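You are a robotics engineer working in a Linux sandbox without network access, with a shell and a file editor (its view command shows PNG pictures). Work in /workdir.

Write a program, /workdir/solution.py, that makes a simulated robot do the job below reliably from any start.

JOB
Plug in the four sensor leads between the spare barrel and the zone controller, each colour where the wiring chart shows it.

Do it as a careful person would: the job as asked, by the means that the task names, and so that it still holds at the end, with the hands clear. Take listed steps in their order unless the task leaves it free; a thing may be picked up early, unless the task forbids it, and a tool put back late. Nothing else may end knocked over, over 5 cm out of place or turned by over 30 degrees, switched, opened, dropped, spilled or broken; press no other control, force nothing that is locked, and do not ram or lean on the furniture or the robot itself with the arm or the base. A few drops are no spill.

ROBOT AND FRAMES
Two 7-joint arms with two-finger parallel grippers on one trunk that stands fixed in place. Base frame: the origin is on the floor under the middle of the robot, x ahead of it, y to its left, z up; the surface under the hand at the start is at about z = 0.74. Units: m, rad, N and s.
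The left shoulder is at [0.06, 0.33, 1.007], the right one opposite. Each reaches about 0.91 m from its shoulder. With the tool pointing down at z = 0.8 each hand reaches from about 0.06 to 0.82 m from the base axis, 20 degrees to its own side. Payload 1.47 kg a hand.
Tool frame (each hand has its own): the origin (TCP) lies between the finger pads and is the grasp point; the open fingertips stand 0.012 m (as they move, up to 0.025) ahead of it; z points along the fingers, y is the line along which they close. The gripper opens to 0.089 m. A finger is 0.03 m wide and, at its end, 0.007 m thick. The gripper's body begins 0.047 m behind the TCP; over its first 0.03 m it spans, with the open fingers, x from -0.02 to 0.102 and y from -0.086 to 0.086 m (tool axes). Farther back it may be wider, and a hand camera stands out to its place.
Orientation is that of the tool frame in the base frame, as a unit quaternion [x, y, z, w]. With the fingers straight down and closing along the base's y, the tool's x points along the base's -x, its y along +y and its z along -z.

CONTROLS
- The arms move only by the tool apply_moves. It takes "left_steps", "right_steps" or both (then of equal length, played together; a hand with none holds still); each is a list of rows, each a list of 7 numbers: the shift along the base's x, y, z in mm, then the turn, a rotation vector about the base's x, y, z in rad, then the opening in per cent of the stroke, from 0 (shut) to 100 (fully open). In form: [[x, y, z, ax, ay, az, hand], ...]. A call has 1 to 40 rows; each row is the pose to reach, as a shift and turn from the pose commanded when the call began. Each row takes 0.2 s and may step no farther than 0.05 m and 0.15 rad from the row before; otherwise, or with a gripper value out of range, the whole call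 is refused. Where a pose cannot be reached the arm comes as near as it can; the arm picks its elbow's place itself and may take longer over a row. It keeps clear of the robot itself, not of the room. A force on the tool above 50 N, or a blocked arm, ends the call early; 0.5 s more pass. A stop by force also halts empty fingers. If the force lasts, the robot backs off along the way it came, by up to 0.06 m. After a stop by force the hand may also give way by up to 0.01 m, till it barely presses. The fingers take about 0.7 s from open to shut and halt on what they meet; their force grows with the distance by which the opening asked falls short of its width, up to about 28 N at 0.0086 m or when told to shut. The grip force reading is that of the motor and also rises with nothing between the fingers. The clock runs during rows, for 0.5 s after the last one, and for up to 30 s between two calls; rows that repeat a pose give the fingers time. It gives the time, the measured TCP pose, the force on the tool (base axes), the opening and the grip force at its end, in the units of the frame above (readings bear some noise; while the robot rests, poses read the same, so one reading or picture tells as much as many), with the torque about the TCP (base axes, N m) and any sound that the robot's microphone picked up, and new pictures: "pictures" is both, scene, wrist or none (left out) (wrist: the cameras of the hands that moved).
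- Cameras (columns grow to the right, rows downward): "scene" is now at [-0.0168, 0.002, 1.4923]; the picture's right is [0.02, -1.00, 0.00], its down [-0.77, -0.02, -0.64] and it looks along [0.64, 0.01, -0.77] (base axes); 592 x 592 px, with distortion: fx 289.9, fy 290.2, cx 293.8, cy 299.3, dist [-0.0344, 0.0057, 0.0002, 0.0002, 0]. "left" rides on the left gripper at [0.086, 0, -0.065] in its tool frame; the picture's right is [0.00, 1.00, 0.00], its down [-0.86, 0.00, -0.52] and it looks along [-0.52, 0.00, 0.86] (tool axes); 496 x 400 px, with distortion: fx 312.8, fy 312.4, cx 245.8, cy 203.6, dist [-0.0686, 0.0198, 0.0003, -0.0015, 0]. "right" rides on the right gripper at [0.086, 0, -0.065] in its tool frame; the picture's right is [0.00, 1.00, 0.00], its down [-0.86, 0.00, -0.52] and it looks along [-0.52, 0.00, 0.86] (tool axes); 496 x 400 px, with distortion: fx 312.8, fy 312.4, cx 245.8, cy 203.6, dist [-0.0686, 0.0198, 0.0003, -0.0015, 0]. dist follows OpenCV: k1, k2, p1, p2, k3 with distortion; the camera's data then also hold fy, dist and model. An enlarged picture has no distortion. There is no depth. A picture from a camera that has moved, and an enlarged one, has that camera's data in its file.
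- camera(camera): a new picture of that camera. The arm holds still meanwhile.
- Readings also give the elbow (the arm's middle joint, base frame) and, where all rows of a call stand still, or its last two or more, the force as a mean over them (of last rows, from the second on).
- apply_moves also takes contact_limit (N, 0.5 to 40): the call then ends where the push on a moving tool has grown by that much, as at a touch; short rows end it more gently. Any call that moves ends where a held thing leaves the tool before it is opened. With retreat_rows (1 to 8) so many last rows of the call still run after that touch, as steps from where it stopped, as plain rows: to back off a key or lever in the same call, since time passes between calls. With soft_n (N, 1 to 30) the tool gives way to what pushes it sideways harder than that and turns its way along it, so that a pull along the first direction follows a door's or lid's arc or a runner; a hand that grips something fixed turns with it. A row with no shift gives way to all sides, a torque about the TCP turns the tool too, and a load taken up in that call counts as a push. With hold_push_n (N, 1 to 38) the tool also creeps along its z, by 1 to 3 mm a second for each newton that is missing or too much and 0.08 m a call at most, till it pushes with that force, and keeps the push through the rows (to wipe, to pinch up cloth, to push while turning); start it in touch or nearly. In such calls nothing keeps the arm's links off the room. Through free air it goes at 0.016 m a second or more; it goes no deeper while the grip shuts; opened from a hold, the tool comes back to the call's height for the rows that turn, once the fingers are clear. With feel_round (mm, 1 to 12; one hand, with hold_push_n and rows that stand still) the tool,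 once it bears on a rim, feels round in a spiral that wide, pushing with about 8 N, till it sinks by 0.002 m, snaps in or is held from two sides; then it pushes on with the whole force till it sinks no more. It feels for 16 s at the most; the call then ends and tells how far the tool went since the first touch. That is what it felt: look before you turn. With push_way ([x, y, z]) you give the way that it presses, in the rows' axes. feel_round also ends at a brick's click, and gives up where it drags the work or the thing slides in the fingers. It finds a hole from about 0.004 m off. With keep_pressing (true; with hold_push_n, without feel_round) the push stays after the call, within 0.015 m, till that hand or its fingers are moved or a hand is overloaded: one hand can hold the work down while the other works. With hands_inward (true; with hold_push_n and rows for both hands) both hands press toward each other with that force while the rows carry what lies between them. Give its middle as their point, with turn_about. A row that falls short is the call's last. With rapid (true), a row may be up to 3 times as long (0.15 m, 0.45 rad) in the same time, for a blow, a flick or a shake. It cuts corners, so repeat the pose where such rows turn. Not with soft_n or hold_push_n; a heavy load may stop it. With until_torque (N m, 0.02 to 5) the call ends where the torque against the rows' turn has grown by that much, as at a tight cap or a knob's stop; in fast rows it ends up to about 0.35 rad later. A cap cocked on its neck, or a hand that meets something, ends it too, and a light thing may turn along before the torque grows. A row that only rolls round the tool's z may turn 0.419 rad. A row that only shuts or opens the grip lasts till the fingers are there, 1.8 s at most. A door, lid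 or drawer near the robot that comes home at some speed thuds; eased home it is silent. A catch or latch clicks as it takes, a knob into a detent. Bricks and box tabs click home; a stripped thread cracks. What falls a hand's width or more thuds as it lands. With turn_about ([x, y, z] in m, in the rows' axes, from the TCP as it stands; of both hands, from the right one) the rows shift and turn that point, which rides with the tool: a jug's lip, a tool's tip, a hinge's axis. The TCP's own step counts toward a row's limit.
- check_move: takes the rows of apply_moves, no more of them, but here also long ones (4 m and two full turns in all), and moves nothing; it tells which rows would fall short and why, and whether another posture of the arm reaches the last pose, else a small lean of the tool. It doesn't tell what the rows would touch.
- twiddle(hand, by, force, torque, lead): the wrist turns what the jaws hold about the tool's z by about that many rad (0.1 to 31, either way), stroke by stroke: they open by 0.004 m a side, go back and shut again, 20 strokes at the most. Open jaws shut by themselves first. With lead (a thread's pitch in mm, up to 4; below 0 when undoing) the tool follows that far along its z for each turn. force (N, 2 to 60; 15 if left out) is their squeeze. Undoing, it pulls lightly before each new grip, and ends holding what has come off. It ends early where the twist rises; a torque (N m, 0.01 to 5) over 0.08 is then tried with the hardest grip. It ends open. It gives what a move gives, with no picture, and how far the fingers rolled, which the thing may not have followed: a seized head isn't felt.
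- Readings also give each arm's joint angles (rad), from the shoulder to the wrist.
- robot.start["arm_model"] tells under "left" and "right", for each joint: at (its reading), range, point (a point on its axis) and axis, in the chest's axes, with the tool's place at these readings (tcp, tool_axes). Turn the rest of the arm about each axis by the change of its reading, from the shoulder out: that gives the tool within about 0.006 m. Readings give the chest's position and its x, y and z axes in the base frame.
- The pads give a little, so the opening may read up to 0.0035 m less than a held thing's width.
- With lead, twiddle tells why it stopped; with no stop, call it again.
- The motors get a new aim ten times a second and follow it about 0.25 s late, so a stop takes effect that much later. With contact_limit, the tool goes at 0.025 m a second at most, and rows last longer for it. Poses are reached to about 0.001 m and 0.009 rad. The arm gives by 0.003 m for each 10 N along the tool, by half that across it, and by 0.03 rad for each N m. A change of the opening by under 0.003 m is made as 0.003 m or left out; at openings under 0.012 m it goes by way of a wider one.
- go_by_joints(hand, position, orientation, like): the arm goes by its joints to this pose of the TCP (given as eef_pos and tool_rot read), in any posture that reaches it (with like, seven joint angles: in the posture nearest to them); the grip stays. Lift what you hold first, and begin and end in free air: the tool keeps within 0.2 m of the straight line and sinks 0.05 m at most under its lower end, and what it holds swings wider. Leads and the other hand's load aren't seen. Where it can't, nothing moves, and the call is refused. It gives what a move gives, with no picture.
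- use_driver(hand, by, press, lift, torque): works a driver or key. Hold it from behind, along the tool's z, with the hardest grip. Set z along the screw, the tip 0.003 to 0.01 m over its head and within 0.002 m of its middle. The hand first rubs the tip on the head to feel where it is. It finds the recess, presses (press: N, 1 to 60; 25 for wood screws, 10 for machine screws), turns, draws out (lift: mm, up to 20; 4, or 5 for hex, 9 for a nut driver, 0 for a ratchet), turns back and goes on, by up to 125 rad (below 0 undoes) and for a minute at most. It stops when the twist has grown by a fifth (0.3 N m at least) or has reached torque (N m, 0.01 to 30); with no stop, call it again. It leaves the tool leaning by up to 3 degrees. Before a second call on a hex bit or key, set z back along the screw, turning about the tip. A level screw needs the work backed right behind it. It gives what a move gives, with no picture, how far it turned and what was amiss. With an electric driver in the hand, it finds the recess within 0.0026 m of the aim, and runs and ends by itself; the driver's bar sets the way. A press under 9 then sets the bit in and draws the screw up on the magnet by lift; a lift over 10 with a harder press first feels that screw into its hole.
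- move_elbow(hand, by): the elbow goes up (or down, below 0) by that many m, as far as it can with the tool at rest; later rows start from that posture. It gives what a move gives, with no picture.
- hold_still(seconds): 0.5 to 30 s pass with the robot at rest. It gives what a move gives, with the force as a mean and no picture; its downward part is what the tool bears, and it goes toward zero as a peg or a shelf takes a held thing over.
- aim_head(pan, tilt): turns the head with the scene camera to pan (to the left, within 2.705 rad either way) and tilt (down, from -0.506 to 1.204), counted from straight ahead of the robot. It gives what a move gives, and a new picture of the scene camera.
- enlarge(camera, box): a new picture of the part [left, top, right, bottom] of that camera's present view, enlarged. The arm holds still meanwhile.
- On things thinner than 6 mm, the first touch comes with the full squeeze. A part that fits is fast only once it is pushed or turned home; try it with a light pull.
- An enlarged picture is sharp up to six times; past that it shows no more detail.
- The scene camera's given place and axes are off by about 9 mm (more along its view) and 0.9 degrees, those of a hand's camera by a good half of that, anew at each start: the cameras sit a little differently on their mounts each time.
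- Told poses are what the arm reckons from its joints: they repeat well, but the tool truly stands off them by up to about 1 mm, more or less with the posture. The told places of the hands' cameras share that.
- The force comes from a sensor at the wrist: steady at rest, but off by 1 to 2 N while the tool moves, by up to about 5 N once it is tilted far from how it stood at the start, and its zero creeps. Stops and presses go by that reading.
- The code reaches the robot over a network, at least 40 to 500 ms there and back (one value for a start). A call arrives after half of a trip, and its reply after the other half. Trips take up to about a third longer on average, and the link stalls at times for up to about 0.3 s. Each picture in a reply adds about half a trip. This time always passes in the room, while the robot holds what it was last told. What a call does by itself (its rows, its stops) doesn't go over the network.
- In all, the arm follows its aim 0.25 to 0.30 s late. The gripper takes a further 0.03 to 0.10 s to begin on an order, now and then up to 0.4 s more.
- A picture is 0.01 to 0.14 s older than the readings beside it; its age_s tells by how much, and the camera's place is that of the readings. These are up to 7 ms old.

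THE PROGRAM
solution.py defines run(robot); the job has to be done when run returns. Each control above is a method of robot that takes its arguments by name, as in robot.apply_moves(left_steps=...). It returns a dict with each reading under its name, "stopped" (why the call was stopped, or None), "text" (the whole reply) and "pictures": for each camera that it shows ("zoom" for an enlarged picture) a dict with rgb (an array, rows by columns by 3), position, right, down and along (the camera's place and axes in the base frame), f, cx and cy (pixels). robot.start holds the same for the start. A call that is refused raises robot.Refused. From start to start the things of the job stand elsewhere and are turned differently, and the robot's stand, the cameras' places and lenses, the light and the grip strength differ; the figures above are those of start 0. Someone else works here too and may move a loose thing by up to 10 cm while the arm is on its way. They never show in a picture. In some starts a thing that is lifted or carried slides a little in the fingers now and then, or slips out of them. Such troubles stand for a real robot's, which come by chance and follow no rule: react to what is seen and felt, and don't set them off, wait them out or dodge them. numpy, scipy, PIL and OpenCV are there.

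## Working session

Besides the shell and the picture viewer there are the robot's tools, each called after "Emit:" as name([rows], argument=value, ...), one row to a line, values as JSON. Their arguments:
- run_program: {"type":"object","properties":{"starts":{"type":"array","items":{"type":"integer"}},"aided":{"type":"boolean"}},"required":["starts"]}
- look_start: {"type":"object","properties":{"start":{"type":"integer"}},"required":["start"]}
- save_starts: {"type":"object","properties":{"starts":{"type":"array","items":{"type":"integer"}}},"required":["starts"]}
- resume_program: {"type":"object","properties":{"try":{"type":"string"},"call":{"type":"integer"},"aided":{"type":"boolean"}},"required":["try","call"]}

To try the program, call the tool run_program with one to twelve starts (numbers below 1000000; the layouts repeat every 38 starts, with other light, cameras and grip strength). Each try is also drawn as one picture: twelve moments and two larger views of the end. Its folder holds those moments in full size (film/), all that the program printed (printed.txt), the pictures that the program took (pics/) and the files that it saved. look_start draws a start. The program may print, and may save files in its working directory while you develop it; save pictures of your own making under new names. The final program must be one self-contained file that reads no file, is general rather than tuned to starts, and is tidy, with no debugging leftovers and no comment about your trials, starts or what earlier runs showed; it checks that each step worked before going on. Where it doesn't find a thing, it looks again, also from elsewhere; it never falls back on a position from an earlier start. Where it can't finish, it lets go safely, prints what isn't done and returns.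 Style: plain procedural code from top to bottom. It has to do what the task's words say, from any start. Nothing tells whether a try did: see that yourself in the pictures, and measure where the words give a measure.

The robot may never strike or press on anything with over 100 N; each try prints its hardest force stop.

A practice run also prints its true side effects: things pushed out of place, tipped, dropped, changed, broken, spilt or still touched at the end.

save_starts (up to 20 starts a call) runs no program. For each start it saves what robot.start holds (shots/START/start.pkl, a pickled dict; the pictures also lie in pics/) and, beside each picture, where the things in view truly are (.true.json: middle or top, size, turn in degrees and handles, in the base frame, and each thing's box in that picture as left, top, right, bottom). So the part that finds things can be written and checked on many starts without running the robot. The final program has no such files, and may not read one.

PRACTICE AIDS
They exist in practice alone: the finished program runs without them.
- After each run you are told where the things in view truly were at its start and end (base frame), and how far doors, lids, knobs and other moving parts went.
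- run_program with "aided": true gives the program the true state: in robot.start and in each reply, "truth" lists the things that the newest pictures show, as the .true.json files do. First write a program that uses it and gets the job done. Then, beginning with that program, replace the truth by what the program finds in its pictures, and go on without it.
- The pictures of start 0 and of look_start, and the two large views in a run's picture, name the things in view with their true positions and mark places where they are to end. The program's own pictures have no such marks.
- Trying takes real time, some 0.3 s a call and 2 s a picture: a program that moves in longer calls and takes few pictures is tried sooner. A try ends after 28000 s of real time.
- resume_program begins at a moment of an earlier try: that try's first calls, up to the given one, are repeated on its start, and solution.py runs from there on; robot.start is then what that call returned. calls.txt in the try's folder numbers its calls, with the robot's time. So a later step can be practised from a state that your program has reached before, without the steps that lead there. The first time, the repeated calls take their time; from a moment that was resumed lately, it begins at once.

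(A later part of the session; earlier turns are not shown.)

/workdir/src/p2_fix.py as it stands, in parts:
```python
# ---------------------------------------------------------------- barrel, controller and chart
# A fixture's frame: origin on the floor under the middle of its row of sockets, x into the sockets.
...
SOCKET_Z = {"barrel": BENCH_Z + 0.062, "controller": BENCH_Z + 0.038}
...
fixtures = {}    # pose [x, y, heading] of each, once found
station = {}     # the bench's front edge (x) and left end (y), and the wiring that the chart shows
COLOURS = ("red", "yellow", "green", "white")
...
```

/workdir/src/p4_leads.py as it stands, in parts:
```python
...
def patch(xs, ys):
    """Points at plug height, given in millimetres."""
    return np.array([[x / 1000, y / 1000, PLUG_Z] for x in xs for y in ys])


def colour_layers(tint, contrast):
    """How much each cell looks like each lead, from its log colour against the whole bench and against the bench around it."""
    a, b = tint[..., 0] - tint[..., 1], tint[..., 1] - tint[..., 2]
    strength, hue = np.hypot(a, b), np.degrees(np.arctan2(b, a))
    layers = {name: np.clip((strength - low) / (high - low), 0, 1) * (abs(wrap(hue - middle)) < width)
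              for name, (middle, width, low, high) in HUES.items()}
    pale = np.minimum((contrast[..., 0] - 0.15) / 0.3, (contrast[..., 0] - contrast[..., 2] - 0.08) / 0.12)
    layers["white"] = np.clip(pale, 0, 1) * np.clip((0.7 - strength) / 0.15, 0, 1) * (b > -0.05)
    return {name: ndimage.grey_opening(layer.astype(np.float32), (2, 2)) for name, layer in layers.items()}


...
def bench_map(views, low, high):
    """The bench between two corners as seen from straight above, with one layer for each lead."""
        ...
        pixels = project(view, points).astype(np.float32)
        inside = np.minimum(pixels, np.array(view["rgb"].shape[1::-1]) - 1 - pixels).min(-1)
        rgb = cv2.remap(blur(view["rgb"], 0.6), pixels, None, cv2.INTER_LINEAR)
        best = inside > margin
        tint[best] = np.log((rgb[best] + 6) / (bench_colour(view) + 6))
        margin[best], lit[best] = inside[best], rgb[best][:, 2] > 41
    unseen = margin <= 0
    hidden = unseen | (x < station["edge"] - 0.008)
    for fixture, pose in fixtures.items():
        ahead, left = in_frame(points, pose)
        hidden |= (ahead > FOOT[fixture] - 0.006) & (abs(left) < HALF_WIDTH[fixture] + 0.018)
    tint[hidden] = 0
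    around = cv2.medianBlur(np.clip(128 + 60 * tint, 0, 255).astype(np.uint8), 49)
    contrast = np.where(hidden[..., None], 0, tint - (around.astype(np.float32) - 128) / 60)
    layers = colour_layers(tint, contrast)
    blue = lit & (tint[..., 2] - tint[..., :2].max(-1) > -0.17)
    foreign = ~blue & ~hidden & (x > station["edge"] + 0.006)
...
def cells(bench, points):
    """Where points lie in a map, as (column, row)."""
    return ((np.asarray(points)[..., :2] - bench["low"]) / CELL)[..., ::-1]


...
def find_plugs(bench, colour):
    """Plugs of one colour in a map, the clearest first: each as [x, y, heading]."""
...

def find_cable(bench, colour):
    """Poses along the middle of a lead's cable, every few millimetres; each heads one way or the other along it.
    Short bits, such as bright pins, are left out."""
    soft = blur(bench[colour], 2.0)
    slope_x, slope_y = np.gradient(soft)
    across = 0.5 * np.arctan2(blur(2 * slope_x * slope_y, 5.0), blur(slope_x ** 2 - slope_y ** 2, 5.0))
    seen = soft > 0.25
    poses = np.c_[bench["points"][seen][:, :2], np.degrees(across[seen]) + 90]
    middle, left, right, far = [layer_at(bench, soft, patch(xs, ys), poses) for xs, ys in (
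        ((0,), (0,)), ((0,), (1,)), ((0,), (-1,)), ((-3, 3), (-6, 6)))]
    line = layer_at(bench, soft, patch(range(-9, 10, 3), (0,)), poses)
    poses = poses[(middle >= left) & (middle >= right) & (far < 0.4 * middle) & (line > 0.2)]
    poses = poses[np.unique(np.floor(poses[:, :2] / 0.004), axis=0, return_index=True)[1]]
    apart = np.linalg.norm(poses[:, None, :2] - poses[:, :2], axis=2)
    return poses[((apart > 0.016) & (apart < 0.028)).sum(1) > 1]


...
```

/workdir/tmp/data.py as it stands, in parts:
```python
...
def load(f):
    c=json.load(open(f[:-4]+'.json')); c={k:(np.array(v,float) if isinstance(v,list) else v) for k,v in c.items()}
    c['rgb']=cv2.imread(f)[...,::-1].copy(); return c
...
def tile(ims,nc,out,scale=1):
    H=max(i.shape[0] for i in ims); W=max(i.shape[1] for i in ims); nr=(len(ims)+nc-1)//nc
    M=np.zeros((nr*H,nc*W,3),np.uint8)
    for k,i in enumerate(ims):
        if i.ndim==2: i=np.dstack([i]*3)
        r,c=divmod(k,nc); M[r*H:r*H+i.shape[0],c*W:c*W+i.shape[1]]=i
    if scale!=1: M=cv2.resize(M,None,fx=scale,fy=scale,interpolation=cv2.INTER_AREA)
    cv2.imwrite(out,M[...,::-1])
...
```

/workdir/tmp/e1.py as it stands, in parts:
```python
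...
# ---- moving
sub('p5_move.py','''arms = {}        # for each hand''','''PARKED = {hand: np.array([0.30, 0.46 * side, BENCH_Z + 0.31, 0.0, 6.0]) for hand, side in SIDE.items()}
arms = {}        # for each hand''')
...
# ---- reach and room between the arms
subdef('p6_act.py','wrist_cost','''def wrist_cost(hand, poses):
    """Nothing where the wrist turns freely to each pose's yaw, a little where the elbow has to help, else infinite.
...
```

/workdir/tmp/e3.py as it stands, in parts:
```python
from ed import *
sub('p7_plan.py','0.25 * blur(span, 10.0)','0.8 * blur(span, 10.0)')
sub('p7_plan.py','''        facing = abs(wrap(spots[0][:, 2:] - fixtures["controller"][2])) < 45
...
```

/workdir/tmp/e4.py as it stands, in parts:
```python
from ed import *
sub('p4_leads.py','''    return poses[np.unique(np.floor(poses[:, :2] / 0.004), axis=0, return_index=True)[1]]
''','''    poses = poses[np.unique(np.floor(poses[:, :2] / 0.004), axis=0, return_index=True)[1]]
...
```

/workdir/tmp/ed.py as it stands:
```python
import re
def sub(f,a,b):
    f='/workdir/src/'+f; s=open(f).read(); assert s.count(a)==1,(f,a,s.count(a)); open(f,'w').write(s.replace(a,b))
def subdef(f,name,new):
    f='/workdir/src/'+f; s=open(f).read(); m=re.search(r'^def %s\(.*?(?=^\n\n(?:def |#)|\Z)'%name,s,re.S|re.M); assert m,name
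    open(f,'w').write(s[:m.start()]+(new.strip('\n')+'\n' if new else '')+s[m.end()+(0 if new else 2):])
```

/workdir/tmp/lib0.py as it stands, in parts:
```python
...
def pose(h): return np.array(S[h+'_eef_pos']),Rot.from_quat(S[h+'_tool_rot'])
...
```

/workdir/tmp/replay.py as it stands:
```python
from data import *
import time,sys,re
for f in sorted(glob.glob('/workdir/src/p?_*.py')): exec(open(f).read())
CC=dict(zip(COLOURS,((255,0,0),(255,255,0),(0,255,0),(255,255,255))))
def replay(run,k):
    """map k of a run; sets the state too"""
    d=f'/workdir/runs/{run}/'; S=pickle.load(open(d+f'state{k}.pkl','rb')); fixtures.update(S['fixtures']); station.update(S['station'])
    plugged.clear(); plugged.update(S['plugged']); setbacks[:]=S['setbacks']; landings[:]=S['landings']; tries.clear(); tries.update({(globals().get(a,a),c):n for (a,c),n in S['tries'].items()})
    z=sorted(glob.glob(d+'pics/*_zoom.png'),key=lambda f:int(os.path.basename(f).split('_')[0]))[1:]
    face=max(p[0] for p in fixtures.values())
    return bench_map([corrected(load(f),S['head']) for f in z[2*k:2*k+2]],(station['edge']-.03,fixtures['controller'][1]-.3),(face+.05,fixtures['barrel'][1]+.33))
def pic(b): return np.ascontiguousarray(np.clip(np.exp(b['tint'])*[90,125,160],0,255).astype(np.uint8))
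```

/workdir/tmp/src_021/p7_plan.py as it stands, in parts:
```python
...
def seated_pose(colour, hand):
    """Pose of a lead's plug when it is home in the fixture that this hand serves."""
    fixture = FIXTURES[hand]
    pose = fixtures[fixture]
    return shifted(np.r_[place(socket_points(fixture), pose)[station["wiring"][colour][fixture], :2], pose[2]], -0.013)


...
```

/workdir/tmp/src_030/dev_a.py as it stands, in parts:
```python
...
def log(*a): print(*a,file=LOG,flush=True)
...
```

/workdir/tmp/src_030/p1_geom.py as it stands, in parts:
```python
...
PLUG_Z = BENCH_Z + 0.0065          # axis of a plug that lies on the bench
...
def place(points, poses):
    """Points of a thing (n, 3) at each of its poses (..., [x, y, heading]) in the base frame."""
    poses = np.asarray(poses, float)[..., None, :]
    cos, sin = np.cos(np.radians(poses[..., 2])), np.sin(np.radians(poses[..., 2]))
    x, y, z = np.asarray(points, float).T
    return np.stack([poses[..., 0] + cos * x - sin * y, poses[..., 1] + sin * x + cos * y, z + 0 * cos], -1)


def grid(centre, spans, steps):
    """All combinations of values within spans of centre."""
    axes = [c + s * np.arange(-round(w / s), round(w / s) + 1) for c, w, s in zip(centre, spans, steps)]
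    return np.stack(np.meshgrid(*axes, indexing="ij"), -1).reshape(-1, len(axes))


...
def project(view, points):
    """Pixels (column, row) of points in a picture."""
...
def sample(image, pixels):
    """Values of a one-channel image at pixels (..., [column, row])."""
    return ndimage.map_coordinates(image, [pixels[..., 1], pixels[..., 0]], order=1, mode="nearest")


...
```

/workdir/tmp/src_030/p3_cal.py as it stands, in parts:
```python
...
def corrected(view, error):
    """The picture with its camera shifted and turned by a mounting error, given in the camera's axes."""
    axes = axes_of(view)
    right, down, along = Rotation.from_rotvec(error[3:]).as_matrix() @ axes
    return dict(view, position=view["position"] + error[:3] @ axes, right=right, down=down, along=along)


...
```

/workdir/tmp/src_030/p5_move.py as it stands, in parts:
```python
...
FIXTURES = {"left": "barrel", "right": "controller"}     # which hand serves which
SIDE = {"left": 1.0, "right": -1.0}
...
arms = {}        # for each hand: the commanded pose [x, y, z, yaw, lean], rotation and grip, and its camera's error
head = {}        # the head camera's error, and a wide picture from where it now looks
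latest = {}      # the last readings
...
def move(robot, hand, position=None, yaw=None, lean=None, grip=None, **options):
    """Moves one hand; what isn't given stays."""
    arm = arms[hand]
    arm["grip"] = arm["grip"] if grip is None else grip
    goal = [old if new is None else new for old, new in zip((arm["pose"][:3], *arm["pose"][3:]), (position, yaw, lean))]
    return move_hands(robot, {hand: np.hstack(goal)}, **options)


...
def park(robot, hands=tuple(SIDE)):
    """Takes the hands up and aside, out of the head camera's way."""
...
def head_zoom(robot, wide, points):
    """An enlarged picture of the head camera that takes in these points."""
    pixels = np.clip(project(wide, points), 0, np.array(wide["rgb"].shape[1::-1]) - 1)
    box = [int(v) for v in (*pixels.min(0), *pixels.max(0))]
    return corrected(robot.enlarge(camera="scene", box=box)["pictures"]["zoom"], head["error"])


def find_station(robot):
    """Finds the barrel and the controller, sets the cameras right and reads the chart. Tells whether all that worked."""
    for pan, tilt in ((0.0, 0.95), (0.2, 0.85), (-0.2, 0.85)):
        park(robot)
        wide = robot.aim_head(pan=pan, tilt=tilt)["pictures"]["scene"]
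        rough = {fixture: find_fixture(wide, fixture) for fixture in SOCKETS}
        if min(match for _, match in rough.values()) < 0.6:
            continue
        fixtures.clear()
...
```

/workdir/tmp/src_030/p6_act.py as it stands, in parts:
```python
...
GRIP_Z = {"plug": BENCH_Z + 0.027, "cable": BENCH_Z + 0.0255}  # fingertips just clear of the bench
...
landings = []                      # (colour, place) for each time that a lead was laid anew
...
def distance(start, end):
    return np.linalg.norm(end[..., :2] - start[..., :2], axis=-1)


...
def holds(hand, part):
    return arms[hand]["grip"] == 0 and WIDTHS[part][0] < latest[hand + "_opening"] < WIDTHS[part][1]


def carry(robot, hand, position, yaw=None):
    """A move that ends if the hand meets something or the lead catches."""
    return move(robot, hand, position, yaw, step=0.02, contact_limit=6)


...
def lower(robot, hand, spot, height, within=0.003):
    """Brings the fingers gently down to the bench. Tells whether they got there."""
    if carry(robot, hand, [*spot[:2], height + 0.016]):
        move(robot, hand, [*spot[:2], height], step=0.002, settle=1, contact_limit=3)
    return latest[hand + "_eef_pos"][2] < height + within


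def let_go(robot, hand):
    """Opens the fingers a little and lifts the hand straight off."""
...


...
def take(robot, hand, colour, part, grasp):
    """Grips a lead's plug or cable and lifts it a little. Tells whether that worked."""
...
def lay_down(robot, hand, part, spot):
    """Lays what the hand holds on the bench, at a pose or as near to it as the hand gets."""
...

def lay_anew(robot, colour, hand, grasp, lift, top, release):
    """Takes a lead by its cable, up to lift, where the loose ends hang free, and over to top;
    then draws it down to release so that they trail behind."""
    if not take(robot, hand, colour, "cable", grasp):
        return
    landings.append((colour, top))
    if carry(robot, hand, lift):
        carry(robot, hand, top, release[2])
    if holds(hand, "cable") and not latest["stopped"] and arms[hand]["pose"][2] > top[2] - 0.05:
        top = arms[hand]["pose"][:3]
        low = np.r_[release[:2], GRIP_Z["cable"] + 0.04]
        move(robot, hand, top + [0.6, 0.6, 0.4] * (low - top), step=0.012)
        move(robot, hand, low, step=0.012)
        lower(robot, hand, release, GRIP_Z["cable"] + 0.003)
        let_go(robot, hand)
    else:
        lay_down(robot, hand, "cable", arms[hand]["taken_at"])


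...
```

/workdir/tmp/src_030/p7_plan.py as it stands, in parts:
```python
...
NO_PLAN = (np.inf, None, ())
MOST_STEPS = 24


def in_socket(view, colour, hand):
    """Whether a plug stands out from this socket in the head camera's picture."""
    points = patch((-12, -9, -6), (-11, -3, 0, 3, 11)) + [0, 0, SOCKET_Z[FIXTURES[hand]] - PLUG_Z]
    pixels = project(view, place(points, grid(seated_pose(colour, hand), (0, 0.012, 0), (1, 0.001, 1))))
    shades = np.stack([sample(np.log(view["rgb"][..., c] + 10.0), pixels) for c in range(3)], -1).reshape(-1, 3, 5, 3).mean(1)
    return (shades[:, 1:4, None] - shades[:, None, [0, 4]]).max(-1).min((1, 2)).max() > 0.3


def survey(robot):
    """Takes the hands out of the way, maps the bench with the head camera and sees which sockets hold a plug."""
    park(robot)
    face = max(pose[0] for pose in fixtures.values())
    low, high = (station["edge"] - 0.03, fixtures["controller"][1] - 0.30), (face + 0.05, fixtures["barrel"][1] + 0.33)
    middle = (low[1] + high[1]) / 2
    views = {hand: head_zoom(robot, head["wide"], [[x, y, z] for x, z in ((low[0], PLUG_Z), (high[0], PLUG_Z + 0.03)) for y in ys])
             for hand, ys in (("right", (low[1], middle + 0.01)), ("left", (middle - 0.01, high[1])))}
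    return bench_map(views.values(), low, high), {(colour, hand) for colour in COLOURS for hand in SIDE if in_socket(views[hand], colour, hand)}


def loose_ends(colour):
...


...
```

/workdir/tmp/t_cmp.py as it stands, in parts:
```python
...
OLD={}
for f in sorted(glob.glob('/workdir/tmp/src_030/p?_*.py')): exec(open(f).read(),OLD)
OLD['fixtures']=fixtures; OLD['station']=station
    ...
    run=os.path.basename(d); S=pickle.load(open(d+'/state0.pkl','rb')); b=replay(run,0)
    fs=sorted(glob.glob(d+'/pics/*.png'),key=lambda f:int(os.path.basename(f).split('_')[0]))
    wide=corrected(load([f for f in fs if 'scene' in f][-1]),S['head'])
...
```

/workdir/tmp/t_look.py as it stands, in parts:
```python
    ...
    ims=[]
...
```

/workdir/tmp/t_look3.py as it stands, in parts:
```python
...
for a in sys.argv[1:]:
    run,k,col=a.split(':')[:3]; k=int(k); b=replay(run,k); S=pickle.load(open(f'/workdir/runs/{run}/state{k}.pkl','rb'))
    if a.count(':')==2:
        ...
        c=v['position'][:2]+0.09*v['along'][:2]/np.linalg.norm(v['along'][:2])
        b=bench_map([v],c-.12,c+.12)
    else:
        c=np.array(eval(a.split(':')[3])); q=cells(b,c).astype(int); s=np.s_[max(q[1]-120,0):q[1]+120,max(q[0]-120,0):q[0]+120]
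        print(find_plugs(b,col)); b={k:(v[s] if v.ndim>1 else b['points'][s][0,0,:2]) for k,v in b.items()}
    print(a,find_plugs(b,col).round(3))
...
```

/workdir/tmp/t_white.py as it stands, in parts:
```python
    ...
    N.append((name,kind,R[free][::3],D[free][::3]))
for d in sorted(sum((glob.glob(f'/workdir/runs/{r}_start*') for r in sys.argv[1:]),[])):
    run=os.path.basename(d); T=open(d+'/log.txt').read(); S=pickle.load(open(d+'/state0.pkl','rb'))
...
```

View /workdir/tmp/a.png

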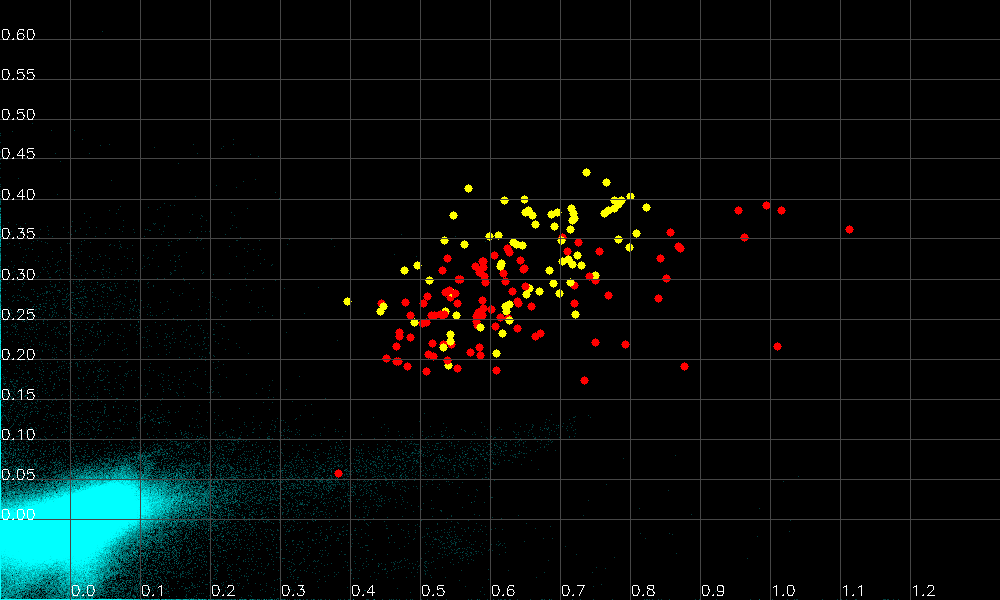

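```bash
cd /workdir/tmp; python - <<'EOF'
from ed import *
sub('p4_leads.py','''pale = np.minimum((contrast[..., 0] - 0.15) / 0.3, (contrast[..., 0] - contrast[..., 2] - 0.08) / 0.12)''','''pale = np.minimum((contrast[..., 0] - 0.14) / 0.24, (0.92 * contrast[..., 0] - contrast[..., 2] - 0.04) / 0.07)''')
EOF
cat > t_cmp2.py <<'EOF'
from t_look import *
OLD={}
for f in sorted(glob.glob('/workdir/tmp/src_030/p?_*.py')): exec(open(f).read(),OLD)
OLD['fixtures']=fixtures; OLD['station']=station
n=0
for d in sorted(sum((glob.glob(f'/workdir/runs/{r}_start*') for r in sys.argv[1:]),[])):
    run=os.path.basename(d); fs=sorted(glob.glob(d+'/pics/*.png'),key=lambda f:int(os.path.basename(f).split('_')[0])); z=[f for f in fs if 'zoom' in f][1:]
    for k in range(len(z)//2):
        S=pickle.load(open(d+f'/state{k}.pkl','rb')); b=replay(run,k)
        if not loose_ends('white') or k%2: continue
        face=max(p[0] for p in fixtures.values())
        o=OLD['bench_map']([corrected(load(f),S['head']) for f in z[2*k:2*k+2]],(station['edge']-.03,fixtures['controller'][1]-.3),(face+.05,fixtures['barrel'][1]+.33))
        po,pn=OLD['find_plugs'](o,'white'),find_plugs(b,'white'); co,cn=OLD['find_cable'](o,'white'),find_cable(b,'white')
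        new=(distance(cn[:,None],co).min(1)>.012).sum() if len(co) else -1; lost=(distance(co[:,None],cn).min(1)>.012).sum() if len(cn) else -1
        dp=max([distance(p,pn).min() for p in po[:2]]+[0]) if len(pn) else 9
        if len(po)!=2 or len(pn)!=2 or new>3 or lost>3 or dp>.002: print(run,k,'plugs',len(po),len(pn),'%.3f'%dp,'cable',len(co),len(cn),'new',new,'lost',lost,flush=True)
        n+=1
print(n)
EOF
python t_cmp2.py 029 030;  python t_look3.py 030_start47:3:white 030_start47:4:white 030_start51:0:white:.45,-.15
```

```text
029_start11 0 plugs 2 2 0.000 cable 135 142 new 4 lost 0
029_start11 2 plugs 2 2 0.000 cable 141 145 new 4 lost 0
029_start31 0 plugs 2 2 0.000 cable 159 183 new 25 lost 1
029_start34 2 plugs 1 1 0.000 cable 118 121 new 2 lost 1
029_start7 0 plugs 3 3 0.000 cable 147 150 new 4 lost 0
030_start39 2 plugs 1 1 0.000 cable 137 139 new 0 lost 0
030_start41 2 plugs 2 2 0.000 cable 133 145 new 7 lost 0
030_start41 6 plugs 1 1 0.000 cable 143 153 new 3 lost 0
030_start42 4 plugs 1 1 0.000 cable 131 142 new 5 lost 0
030_start44 6 plugs 1 2 0.001 cable 182 183 new 0 lost 0
030_start46 0 plugs 3 3 0.001 cable 138 138 new 0 lost 0
030_start47 0 plugs 2 2 0.000 cable 151 154 new 5 lost 0
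030_start48 0 plugs 2 2 0.000 cable 137 141 new 4 lost 0
030_start48 4 plugs 2 2 0.001 cable 149 154 new 4 lost 0
030_start51 0 plugs 0 2 0.000 cable 153 153 new 6 lost 8
030_start51 2 plugs 0 0 9.000 cable 140 157 new 18 lost 0
030_start51 4 plugs 1 2 0.001 cable 142 162 new 14 lost 0
65
030_start47:3:white [[ 0.471 -0.091 65.   ]]
030_start47:4:white [[ 4.01e-01 -6.50e-02  6.80e+01]
 [ 4.69e-01 -9.10e-02  6.40e+01]]
[[ 0.4835 -0.151  71.    ]
 [ 0.441  -0.141  71.    ]]
030_start51:0:white:.45,-.15 [[ 0.484 -0.151 71.   ]
 [ 0.441 -0.141 71.   ]]
```

```bash
cd /workdir/tmp; cat > t_cab.py <<'EOF'
from t_look import *
ims=[]
for a in sys.argv[1:]:
    run,k,col=a.split(':'); b=replay(run,int(k)); im=pic(b); im2=np.uint8(255*np.dstack([b[col],b['other'],b['taken']]))
    for p in find_cable(b,col): cv2.circle(im,tuple(map(int,cells(b,p))),1,(255,0,255),-1)
    for p in find_plugs(b,col): cv2.circle(im,tuple(map(int,cells(b,p))),9,(0,255,0),1)
    ims+=[cv2.resize(x[::-1,::-1],(850,365)) for x in (im,im2)]
tile(ims,2,'a.png')
EOF
python t_cab.py 029_start31:0:white 030_start51:2:white 030_start51:4:white 030_start42:4:white
```

```text
(no output)
```

View /workdir/tmp/a.png

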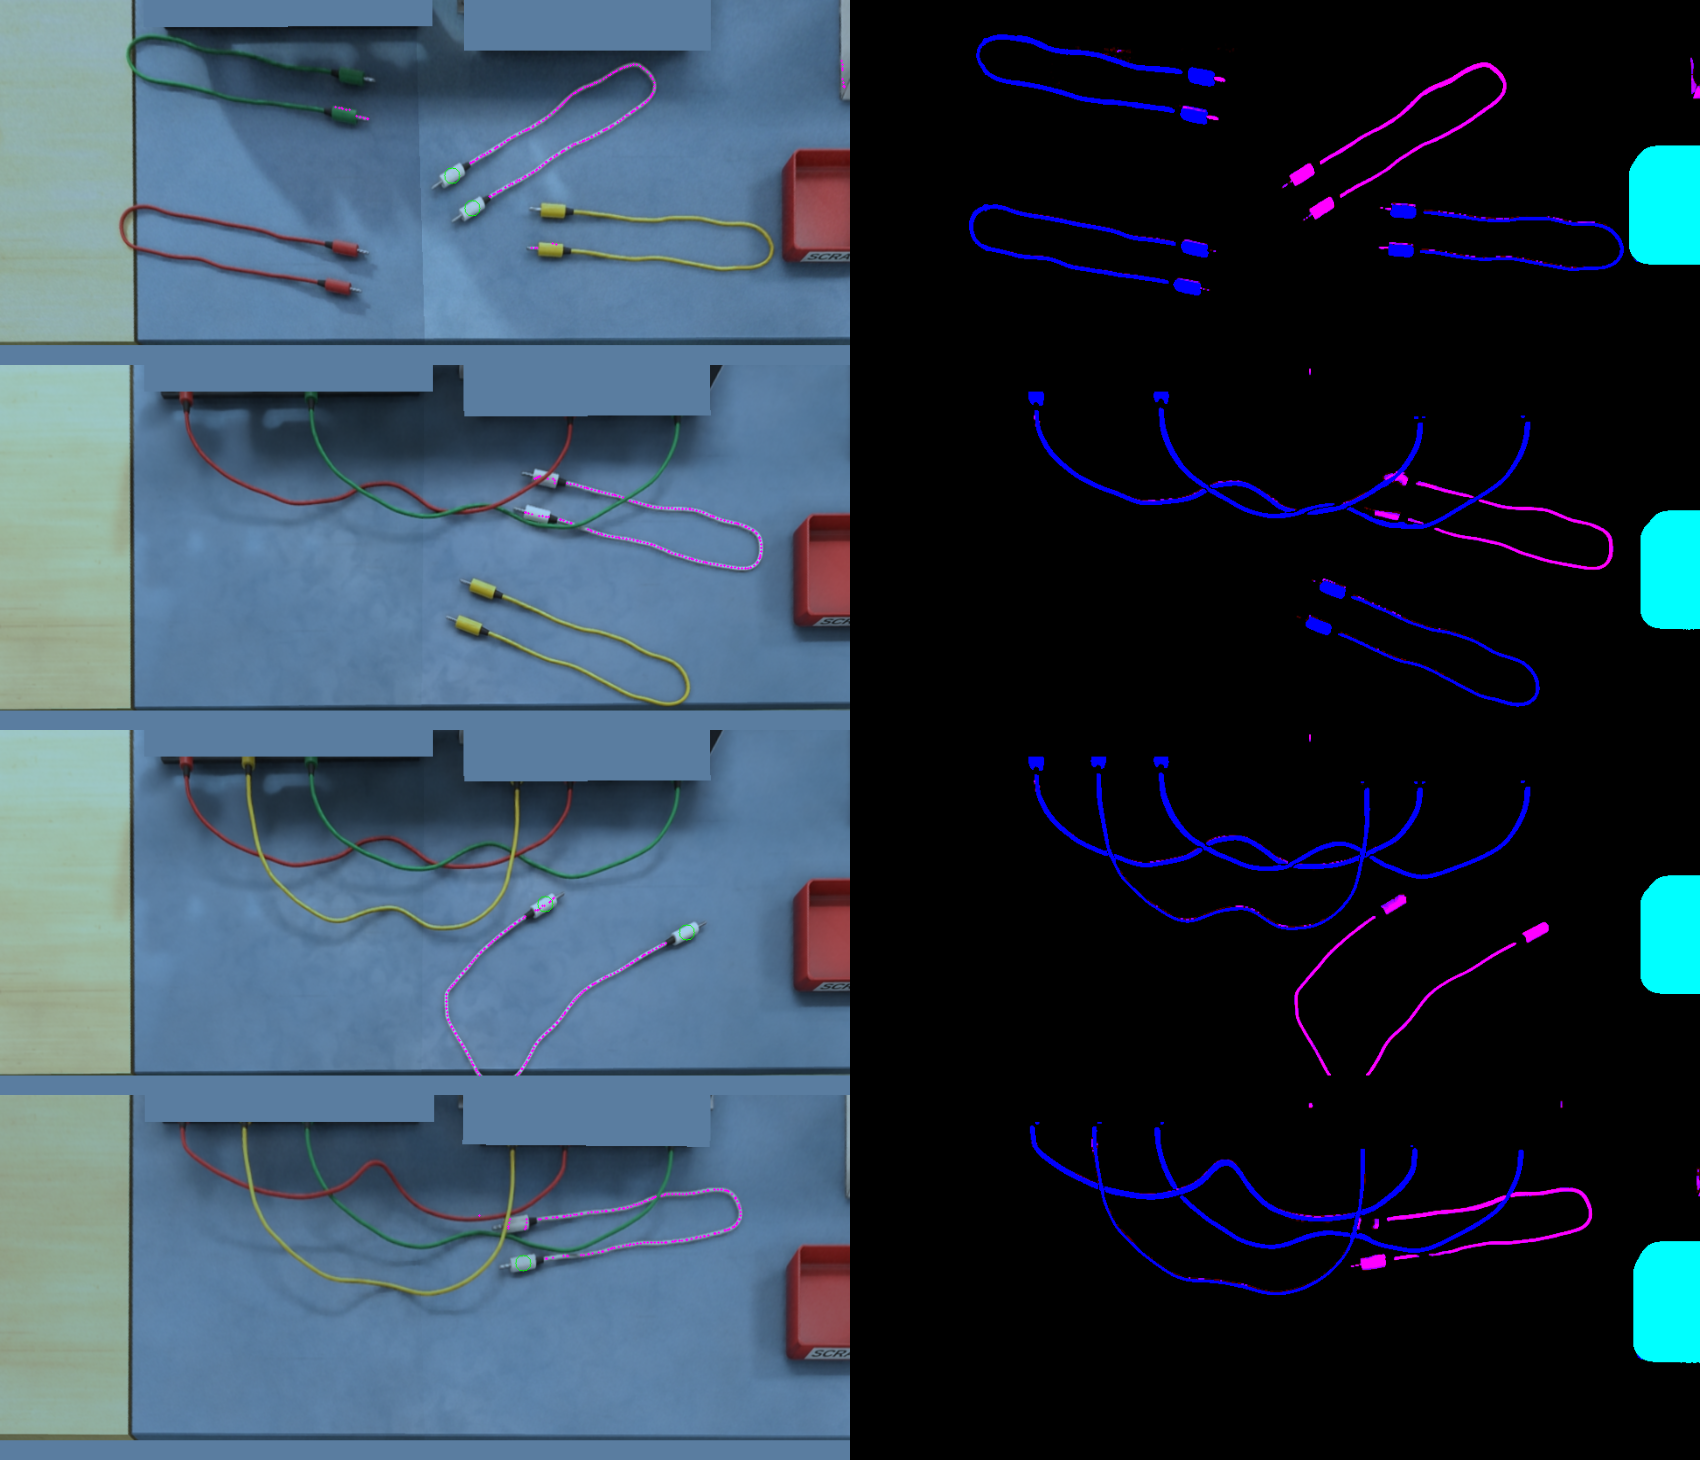

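```bash
cd /workdir/tmp; python - <<'EOF'
from ed import *
sub('p4_leads.py','''    return poses[((apart > 0.016) & (apart < 0.028)).sum(1) > 1]''','''    return poses[np.all([(abs(apart - length) < 0.007).sum(1) > 1 for length in (0.022, 0.054)], 0)]''')
sub('p5_move.py','''def find_station(robot):''','''def view_bench(robot):
    """Enlarged pictures of each hand's half of the bench, and the map that they make."""
    face = max(pose[0] for pose in fixtures.values())
    low, high = (station["edge"] - 0.03, fixtures["controller"][1] - 0.30), (face + 0.05, fixtures["barrel"][1] + 0.33)
    middle = (low[1] + high[1]) / 2
    views = {hand: head_zoom(robot, head["wide"], [[x, y, z] for x, z in ((low[0], PLUG_Z), (high[0], PLUG_Z + 0.03)) for y in ys])
             for hand, ys in (("right", (low[1], middle + 0.01)), ("left", (middle - 0.01, high[1])))}
    return views, bench_map(views.values(), low, high)


def find_station(robot):''')
subdef('p7_plan.py','survey','''def survey(robot):
    """Takes the hands out of the way, maps the bench with the head camera and sees which sockets hold a plug."""
    park(robot)
    views, bench = view_bench(robot)
    return bench, {(colour, hand) for colour in COLOURS for hand in SIDE if in_socket(views[hand], colour, hand)}
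''')
subdef('p6_act.py','lay_anew','''def on_edge(bench, colour, hand):
    """Whether a lead lies on the bench's front edge, away from the hand that holds it, so that a plug may pull it off."""
    points = bench["points"][bench[colour] > 0.5]
    return np.sum((points[:, 0] < station["edge"] + 0.012) & (distance(arms[hand]["pose"], points) > 0.12)) > 25


def lay_anew(robot, colour, hand, grasp, lift, top, release):
    """Takes a lead by its cable, up to lift, where the loose ends hang free, and over to top; then draws it down
    to release so that they trail behind. Where it comes to lie on the edge, it is laid again farther in."""
    if not take(robot, hand, colour, "cable", grasp):
        return
    landings.append((colour, top))
    carry(robot, hand, lift)
    blocked = bool(latest["stopped"])
    for _ in range(3):
        if not blocked:
            carry(robot, hand, top, release[2])
        if latest["stopped"] or not holds(hand, "cable") or arms[hand]["pose"][2] < top[2] - 0.05:
            lay_down(robot, hand, "cable", arms[hand]["taken_at"])
            return
        start, low = arms[hand]["pose"][:3], np.r_[release[:2], GRIP_Z["cable"] + 0.04]
        move(robot, hand, start + [0.6, 0.6, 0.4] * (low - start), step=0.012)
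        move(robot, hand, low, step=0.012)
        lower(robot, hand, release, GRIP_Z["cable"] + 0.003)
        if not on_edge(view_bench(robot)[1], colour, hand):
            break
        top, release = top + [0.035, 0, 0], np.r_[max(release[0], station["edge"] + 0.07), release[1:]]
    let_go(robot, hand)
''')
EOF
cat t_sock.py
```

```text
from replay import *
import sys
def zooms(run):
    d=f'/workdir/runs/{run}/'; fs=sorted(glob.glob(d+'pics/*zoom.png'),key=lambda f:int(os.path.basename(f).split('_')[0]))
    return fs[1:]
def score(view, colour, hand):
    points = patch((-12, -9, -6), (-11, -3, 0, 3, 11)) + [0, 0, SOCKET_Z[FIXTURES[hand]] - PLUG_Z]
    pixels = project(view, place(points, grid(seated_pose(colour, hand), (0, 0.012, 0), (1, 0.001, 1))))
    shades = np.stack([sample(np.log(view["rgb"][..., c] + 10.0), pixels) for c in range(3)], -1).reshape(-1, 3, 5, 3).mean(1)
    return (shades[:, 1:4, None] - shades[:, None, [0, 4]]).max(-1).min((1, 2)).max()
ims=[]
for run in sorted(glob.glob('/workdir/runs/027_*')):
    run=os.path.basename(run); Z=zooms(run); n=len(Z)//2
    out=[]
    for k in (0,n-1):
        st=pickle.load(open(f'/workdir/runs/{run}/state{k}.pkl','rb')); fixtures.update(st['fixtures']); station.update(st['station'])
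        V={'right':corrected(load(Z[2*k]),st['head']),'left':corrected(load(Z[2*k+1]),st['head'])}
        out.append(' '.join('%.2f'%score(V[h],c,h) for h in SIDE for c in COLOURS))
        if k:
            row=[]
            for h in SIDE:
                for c in COLOURS:
                    p=project(V[h],np.r_[seated_pose(c,h)[:2],SOCKET_Z[FIXTURES[h]]]).astype(int)
                    row.append(cv2.resize(cv2.getRectSubPix(V[h]['rgb'],(50,50),tuple(map(float,p))),None,fx=2.4,fy=2.4))
            ims.append(np.hstack(row))
    print(run,' | '.join(out))
cv2.imwrite('a.png',np.vstack(ims)[...,::-1])
```

```bash
cd /workdir/tmp; sed -i "s#'/workdir/runs/027_\*'#'/workdir/runs/'+sys.argv[1]+'_*'#" t_sock.py; python t_sock.py 029; python t_sock.py 030
```

```text
029_start0 0.09 -0.02 0.00 -0.03 0.02 0.01 0.03 0.01 | 1.33 1.44 0.95 1.54 1.37 1.65 1.00 1.63
029_start11 0.03 0.03 0.03 -0.04 0.00 0.01 0.01 0.01 | 1.29 1.30 0.80 1.56 1.42 1.61 1.06 1.68
029_start16 0.15 0.07 0.11 -0.06 0.03 0.01 0.02 0.02 | 1.30 1.36 0.82 1.44 1.32 1.63 0.97 1.62
029_start17 -0.00 0.03 0.03 0.02 0.03 0.01 -0.00 0.04 | 1.33 1.44 0.78 1.58 1.44 1.59 1.07 1.69
029_start22 0.05 -0.04 -0.01 -0.08 0.01 0.01 0.01 0.01 | 1.08 1.13 0.65 1.17 1.28 1.63 1.05 1.60
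029_start27 0.00 -0.00 0.01 0.04 0.03 0.04 0.04 0.03 | 1.09 1.13 0.78 1.27 1.33 1.54 0.91 1.52
029_start28 0.03 -0.04 0.01 -0.04 0.02 0.02 0.01 0.01 | 1.23 1.17 0.78 1.53 1.32 1.65 1.00 1.58
029_start29 0.02 0.04 0.01 -0.03 0.02 0.02 0.00 0.02 | 0.67 0.77 0.41 1.19 1.37 1.64 1.01 1.59
029_start31 -0.01 0.04 0.07 0.10 0.05 0.07 0.07 0.03 | 0.94 0.94 0.44 0.92 1.27 1.51 1.03 1.55
029_start34 0.07 0.00 0.02 0.02 0.02 0.01 0.00 0.01 | 1.47 1.28 0.86 1.37 1.32 1.59 0.93 1.51
029_start5 -0.04 -0.03 0.05 -0.07 0.01 0.02 0.02 -0.00 | 1.15 1.16 0.86 1.34 1.33 1.64 0.94 1.57
029_start7 -0.01 -0.03 0.06 0.01 0.01 0.01 0.01 0.01 | 1.14 1.29 0.94 1.72 1.48 1.68 1.13 1.69
030_start39 0.06 0.05 0.02 0.04 0.02 0.03 0.02 0.02 | 1.48 1.37 0.86 1.54 1.37 1.63 0.95 1.60
030_start40 -0.01 0.00 0.04 0.01 0.01 0.00 -0.01 -0.01 | 0.66 1.11 0.86 0.00 1.28 1.53 0.95 0.02
030_start41 0.13 0.01 0.08 -0.03 0.04 0.08 0.05 0.03 | 0.86 0.96 0.54 0.95 1.34 1.71 0.99 1.59
030_start42 0.04 -0.00 0.05 -0.00 0.02 0.03 0.03 0.01 | 1.17 1.05 0.74 1.13 1.30 1.66 1.04 1.50
030_start44 0.06 0.03 0.05 0.00 0.04 0.04 0.04 0.05 | 0.94 1.08 0.45 1.63 1.24 1.58 0.99 1.48
030_start46 -0.02 0.02 -0.01 0.02 0.02 -0.00 0.02 0.01 | 0.93 1.37 0.91 1.82 1.28 1.64 1.10 1.67
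030_start47 0.07 0.01 -0.00 -0.03 0.03 0.01 0.02 0.01 | 1.05 1.23 0.78 1.38 1.24 1.53 0.97 1.58
030_start48 0.09 -0.01 -0.05 -0.07 0.01 0.02 0.01 0.02 | 1.25 1.28 0.82 1.35 1.36 1.58 0.97 1.57
030_start50 0.01 0.00 -0.01 0.00 0.01 0.02 0.02 0.01 | 1.02 1.33 0.78 1.57 1.39 1.63 0.99 1.64
030_start51 0.04 0.10 0.04 0.18 0.02 0.02 0.01 0.01 | 0.82 0.71 0.24 1.33 1.32 1.64 1.00 1.65
030_start52 0.00 0.02 0.02 -0.02 0.01 0.02 0.00 0.00 | 1.27 1.52 0.92 1.61 1.38 1.64 0.99 1.72
030_start53 0.02 0.00 0.05 0.02 0.02 0.03 0.00 -0.00 | 1.31 1.35 0.70 1.60 1.32 1.51 1.00 1.62
```

View /workdir/tmp/a.png

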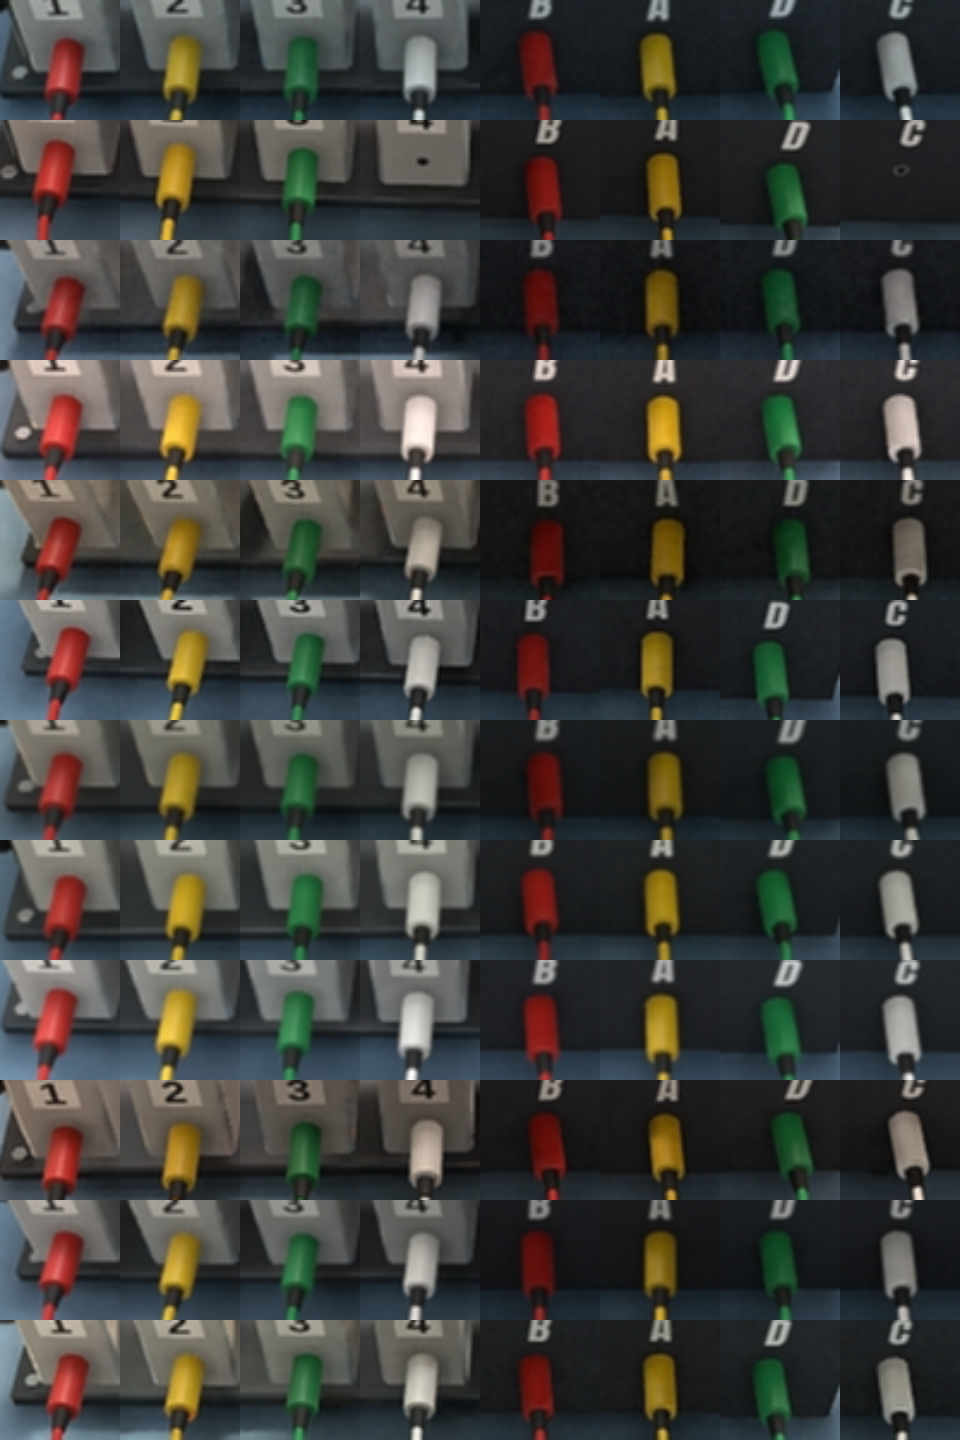

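```bash
cd /workdir/tmp; python - <<'EOF'
from ed import *
subdef('p7_plan.py','in_socket','''def in_socket(view, colour, hand):
    """Whether a plug of this colour stands out from its socket in the head camera's picture."""
    points = patch((-12, -9, -6), (-11, -3, 0, 3, 11)) + [0, 0, SOCKET_Z[FIXTURES[hand]] - PLUG_Z]
    pixels = project(view, place(points, grid(seated_pose(colour, hand), (0, 0.012, 0), (1, 0.001, 1))))
    shades = sample(np.log(view["rgb"] + 10.0) @ STANDS_OUT[colour], pixels).reshape(-1, 3, 5).mean(1)
    return (shades[:, 1:4].min(1) - shades[:, [0, 4]].max(1)).max() > 0.33
''')
sub('p7_plan.py','''MOST_STEPS = 24
''','''MOST_STEPS = 24
STANDS_OUT = {"red": (1, -1, 0), "yellow": (0.5, 0.5, -1), "green": (-1, 1, 0), "white": (0.4, 0.3, 0.3)}   # weights of R, G, B
''')
s=open('t_sock.py').read()
a=s.index('    shades = np.stack'); b=s.index('ims=[]')
open('t_sock.py','w').write(s[:a]+'''    shades = sample(np.log(view["rgb"] + 10.0) @ STANDS_OUT[colour], pixels).reshape(-1, 3, 5).mean(1)
    return (shades[:, 1:4].min(1) - shades[:, [0, 4]].max(1)).max()
'''+s[b:])
EOF
for r in 027 029 030; do python t_sock.py $r; done
```

```text
027_start0 0.00 0.00 0.02 -0.08 0.02 0.00 0.00 -0.00 | 0.91 1.11 0.00 1.50 1.29 1.31 0.01 1.50
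027_start11 0.02 0.00 -0.00 -0.06 0.01 0.00 0.01 -0.01 | 0.97 1.16 0.66 -0.03 1.28 1.27 0.72 0.02
027_start17 0.00 0.00 0.01 -0.03 0.01 0.01 0.01 0.01 | 0.97 0.01 0.54 1.39 1.33 0.01 0.66 1.63
027_start2 -0.00 -0.00 -0.00 -0.01 -0.00 0.01 0.00 -0.00 | 0.99 1.17 0.70 1.22 1.36 1.32 0.79 1.57
027_start24 0.02 0.01 0.00 0.01 0.02 0.01 0.01 0.01 | 1.23 1.37 0.56 1.34 1.35 1.43 0.78 1.56
027_start28 -0.00 0.01 -0.01 -0.11 0.00 0.00 -0.00 0.01 | 1.01 1.15 0.76 1.50 1.39 1.46 0.78 1.51
027_start29 0.00 -0.00 -0.00 -0.06 0.01 0.01 -0.00 0.00 | 0.66 0.89 0.01 1.31 1.37 1.31 0.01 1.49
027_start4 0.00 0.00 -0.00 -0.05 0.00 0.00 0.00 0.00 | 0.82 1.06 0.67 0.99 1.20 1.25 0.72 1.48
027_start5 -0.00 0.00 -0.01 -0.07 0.01 0.00 0.00 -0.00 | 0.86 1.05 0.59 1.33 1.45 1.15 0.67 1.45
027_start7 0.00 -0.01 -0.05 0.09 0.01 0.00 0.00 -0.00 | 1.12 1.28 0.50 1.44 1.36 1.28 0.77 1.63
029_start0 -0.00 -0.00 0.01 -0.04 0.01 0.01 0.01 -0.00 | 0.92 1.12 0.66 1.51 1.20 1.28 0.78 1.55
029_start11 0.01 0.00 0.00 -0.05 0.01 0.00 0.02 0.01 | 0.97 1.20 0.65 1.50 1.30 1.28 0.77 1.60
029_start16 0.00 0.00 -0.00 -0.07 0.03 0.01 0.00 0.01 | 0.90 1.00 0.63 1.41 1.26 1.25 0.62 1.53
029_start17 0.00 0.00 0.00 0.02 0.02 0.01 0.02 0.03 | 0.96 1.20 0.54 1.45 1.35 1.26 0.66 1.59
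029_start22 -0.01 -0.00 -0.00 -0.08 0.00 0.00 0.00 -0.00 | 0.95 1.15 0.73 1.14 1.25 1.28 0.77 1.53
029_start27 0.02 0.00 -0.00 0.03 0.01 0.01 0.01 0.01 | 1.00 1.10 0.62 1.22 1.38 1.27 0.66 1.45
029_start28 0.00 0.00 -0.01 -0.04 0.01 0.01 0.00 0.00 | 1.06 1.16 0.74 1.51 1.33 1.40 0.75 1.51
029_start29 0.01 -0.01 0.00 -0.04 0.02 0.00 0.00 0.01 | 0.67 0.92 0.58 1.12 1.29 1.27 0.82 1.52
029_start31 0.01 0.00 -0.00 0.09 0.02 0.01 0.01 0.01 | 0.84 1.06 0.64 0.90 1.38 1.29 0.53 1.43
029_start34 0.01 -0.00 0.00 0.01 0.01 0.00 0.01 0.00 | 0.91 1.09 0.68 1.32 1.38 1.38 0.71 1.44
029_start5 0.01 0.00 -0.00 -0.08 0.01 0.01 0.01 -0.01 | 0.95 1.10 0.61 1.30 1.43 1.16 0.66 1.49
029_start7 -0.00 -0.00 -0.00 -0.01 0.00 0.00 0.00 0.00 | 0.96 1.26 0.51 1.57 1.32 1.26 0.82 1.62
030_start39 0.00 -0.00 0.02 0.01 0.01 0.00 0.00 0.01 | 0.84 0.96 0.53 1.48 1.25 1.13 0.61 1.53
030_start40 0.01 -0.01 0.00 -0.00 0.01 0.01 0.01 -0.01 | 0.68 0.92 0.53 -0.02 1.36 1.31 0.72 0.01
030_start41 0.04 0.01 0.01 -0.06 0.01 0.01 0.00 0.01 | 0.77 0.96 0.57 0.93 1.22 1.22 0.61 1.52
030_start42 0.01 -0.00 0.01 -0.01 -0.00 0.01 0.01 -0.00 | 0.93 1.05 0.68 1.12 1.33 1.31 0.71 1.43
030_start44 0.03 0.01 0.01 -0.00 0.01 0.02 0.01 0.03 | 0.77 0.98 0.51 1.61 1.40 1.47 0.59 1.38
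030_start46 0.02 0.02 -0.01 -0.00 0.02 -0.00 0.01 0.00 | 0.97 1.27 0.61 1.76 1.35 1.21 0.76 1.58
030_start47 0.03 -0.00 -0.00 -0.04 -0.00 0.00 0.02 0.00 | 0.87 1.11 0.64 1.34 1.38 1.16 0.64 1.50
030_start48 0.03 0.00 -0.00 -0.08 0.01 0.01 -0.00 0.01 | 1.00 1.27 0.78 1.31 1.19 1.40 0.74 1.49
030_start50 0.01 0.00 0.00 -0.01 0.01 0.00 0.00 0.00 | 1.01 1.21 0.50 1.39 1.41 1.09 0.78 1.56
030_start51 0.00 0.02 0.00 0.17 0.01 0.01 0.01 0.01 | 0.79 0.96 0.55 1.28 1.37 1.19 0.59 1.56
030_start52 0.01 0.00 -0.00 -0.03 0.01 -0.00 0.00 -0.00 | 0.97 1.12 0.58 1.51 1.37 1.11 0.64 1.63
030_start53 0.01 0.01 0.00 -0.01 0.02 0.01 -0.00 -0.01 | 0.88 1.09 0.53 1.53 1.37 1.20 0.60 1.53
```

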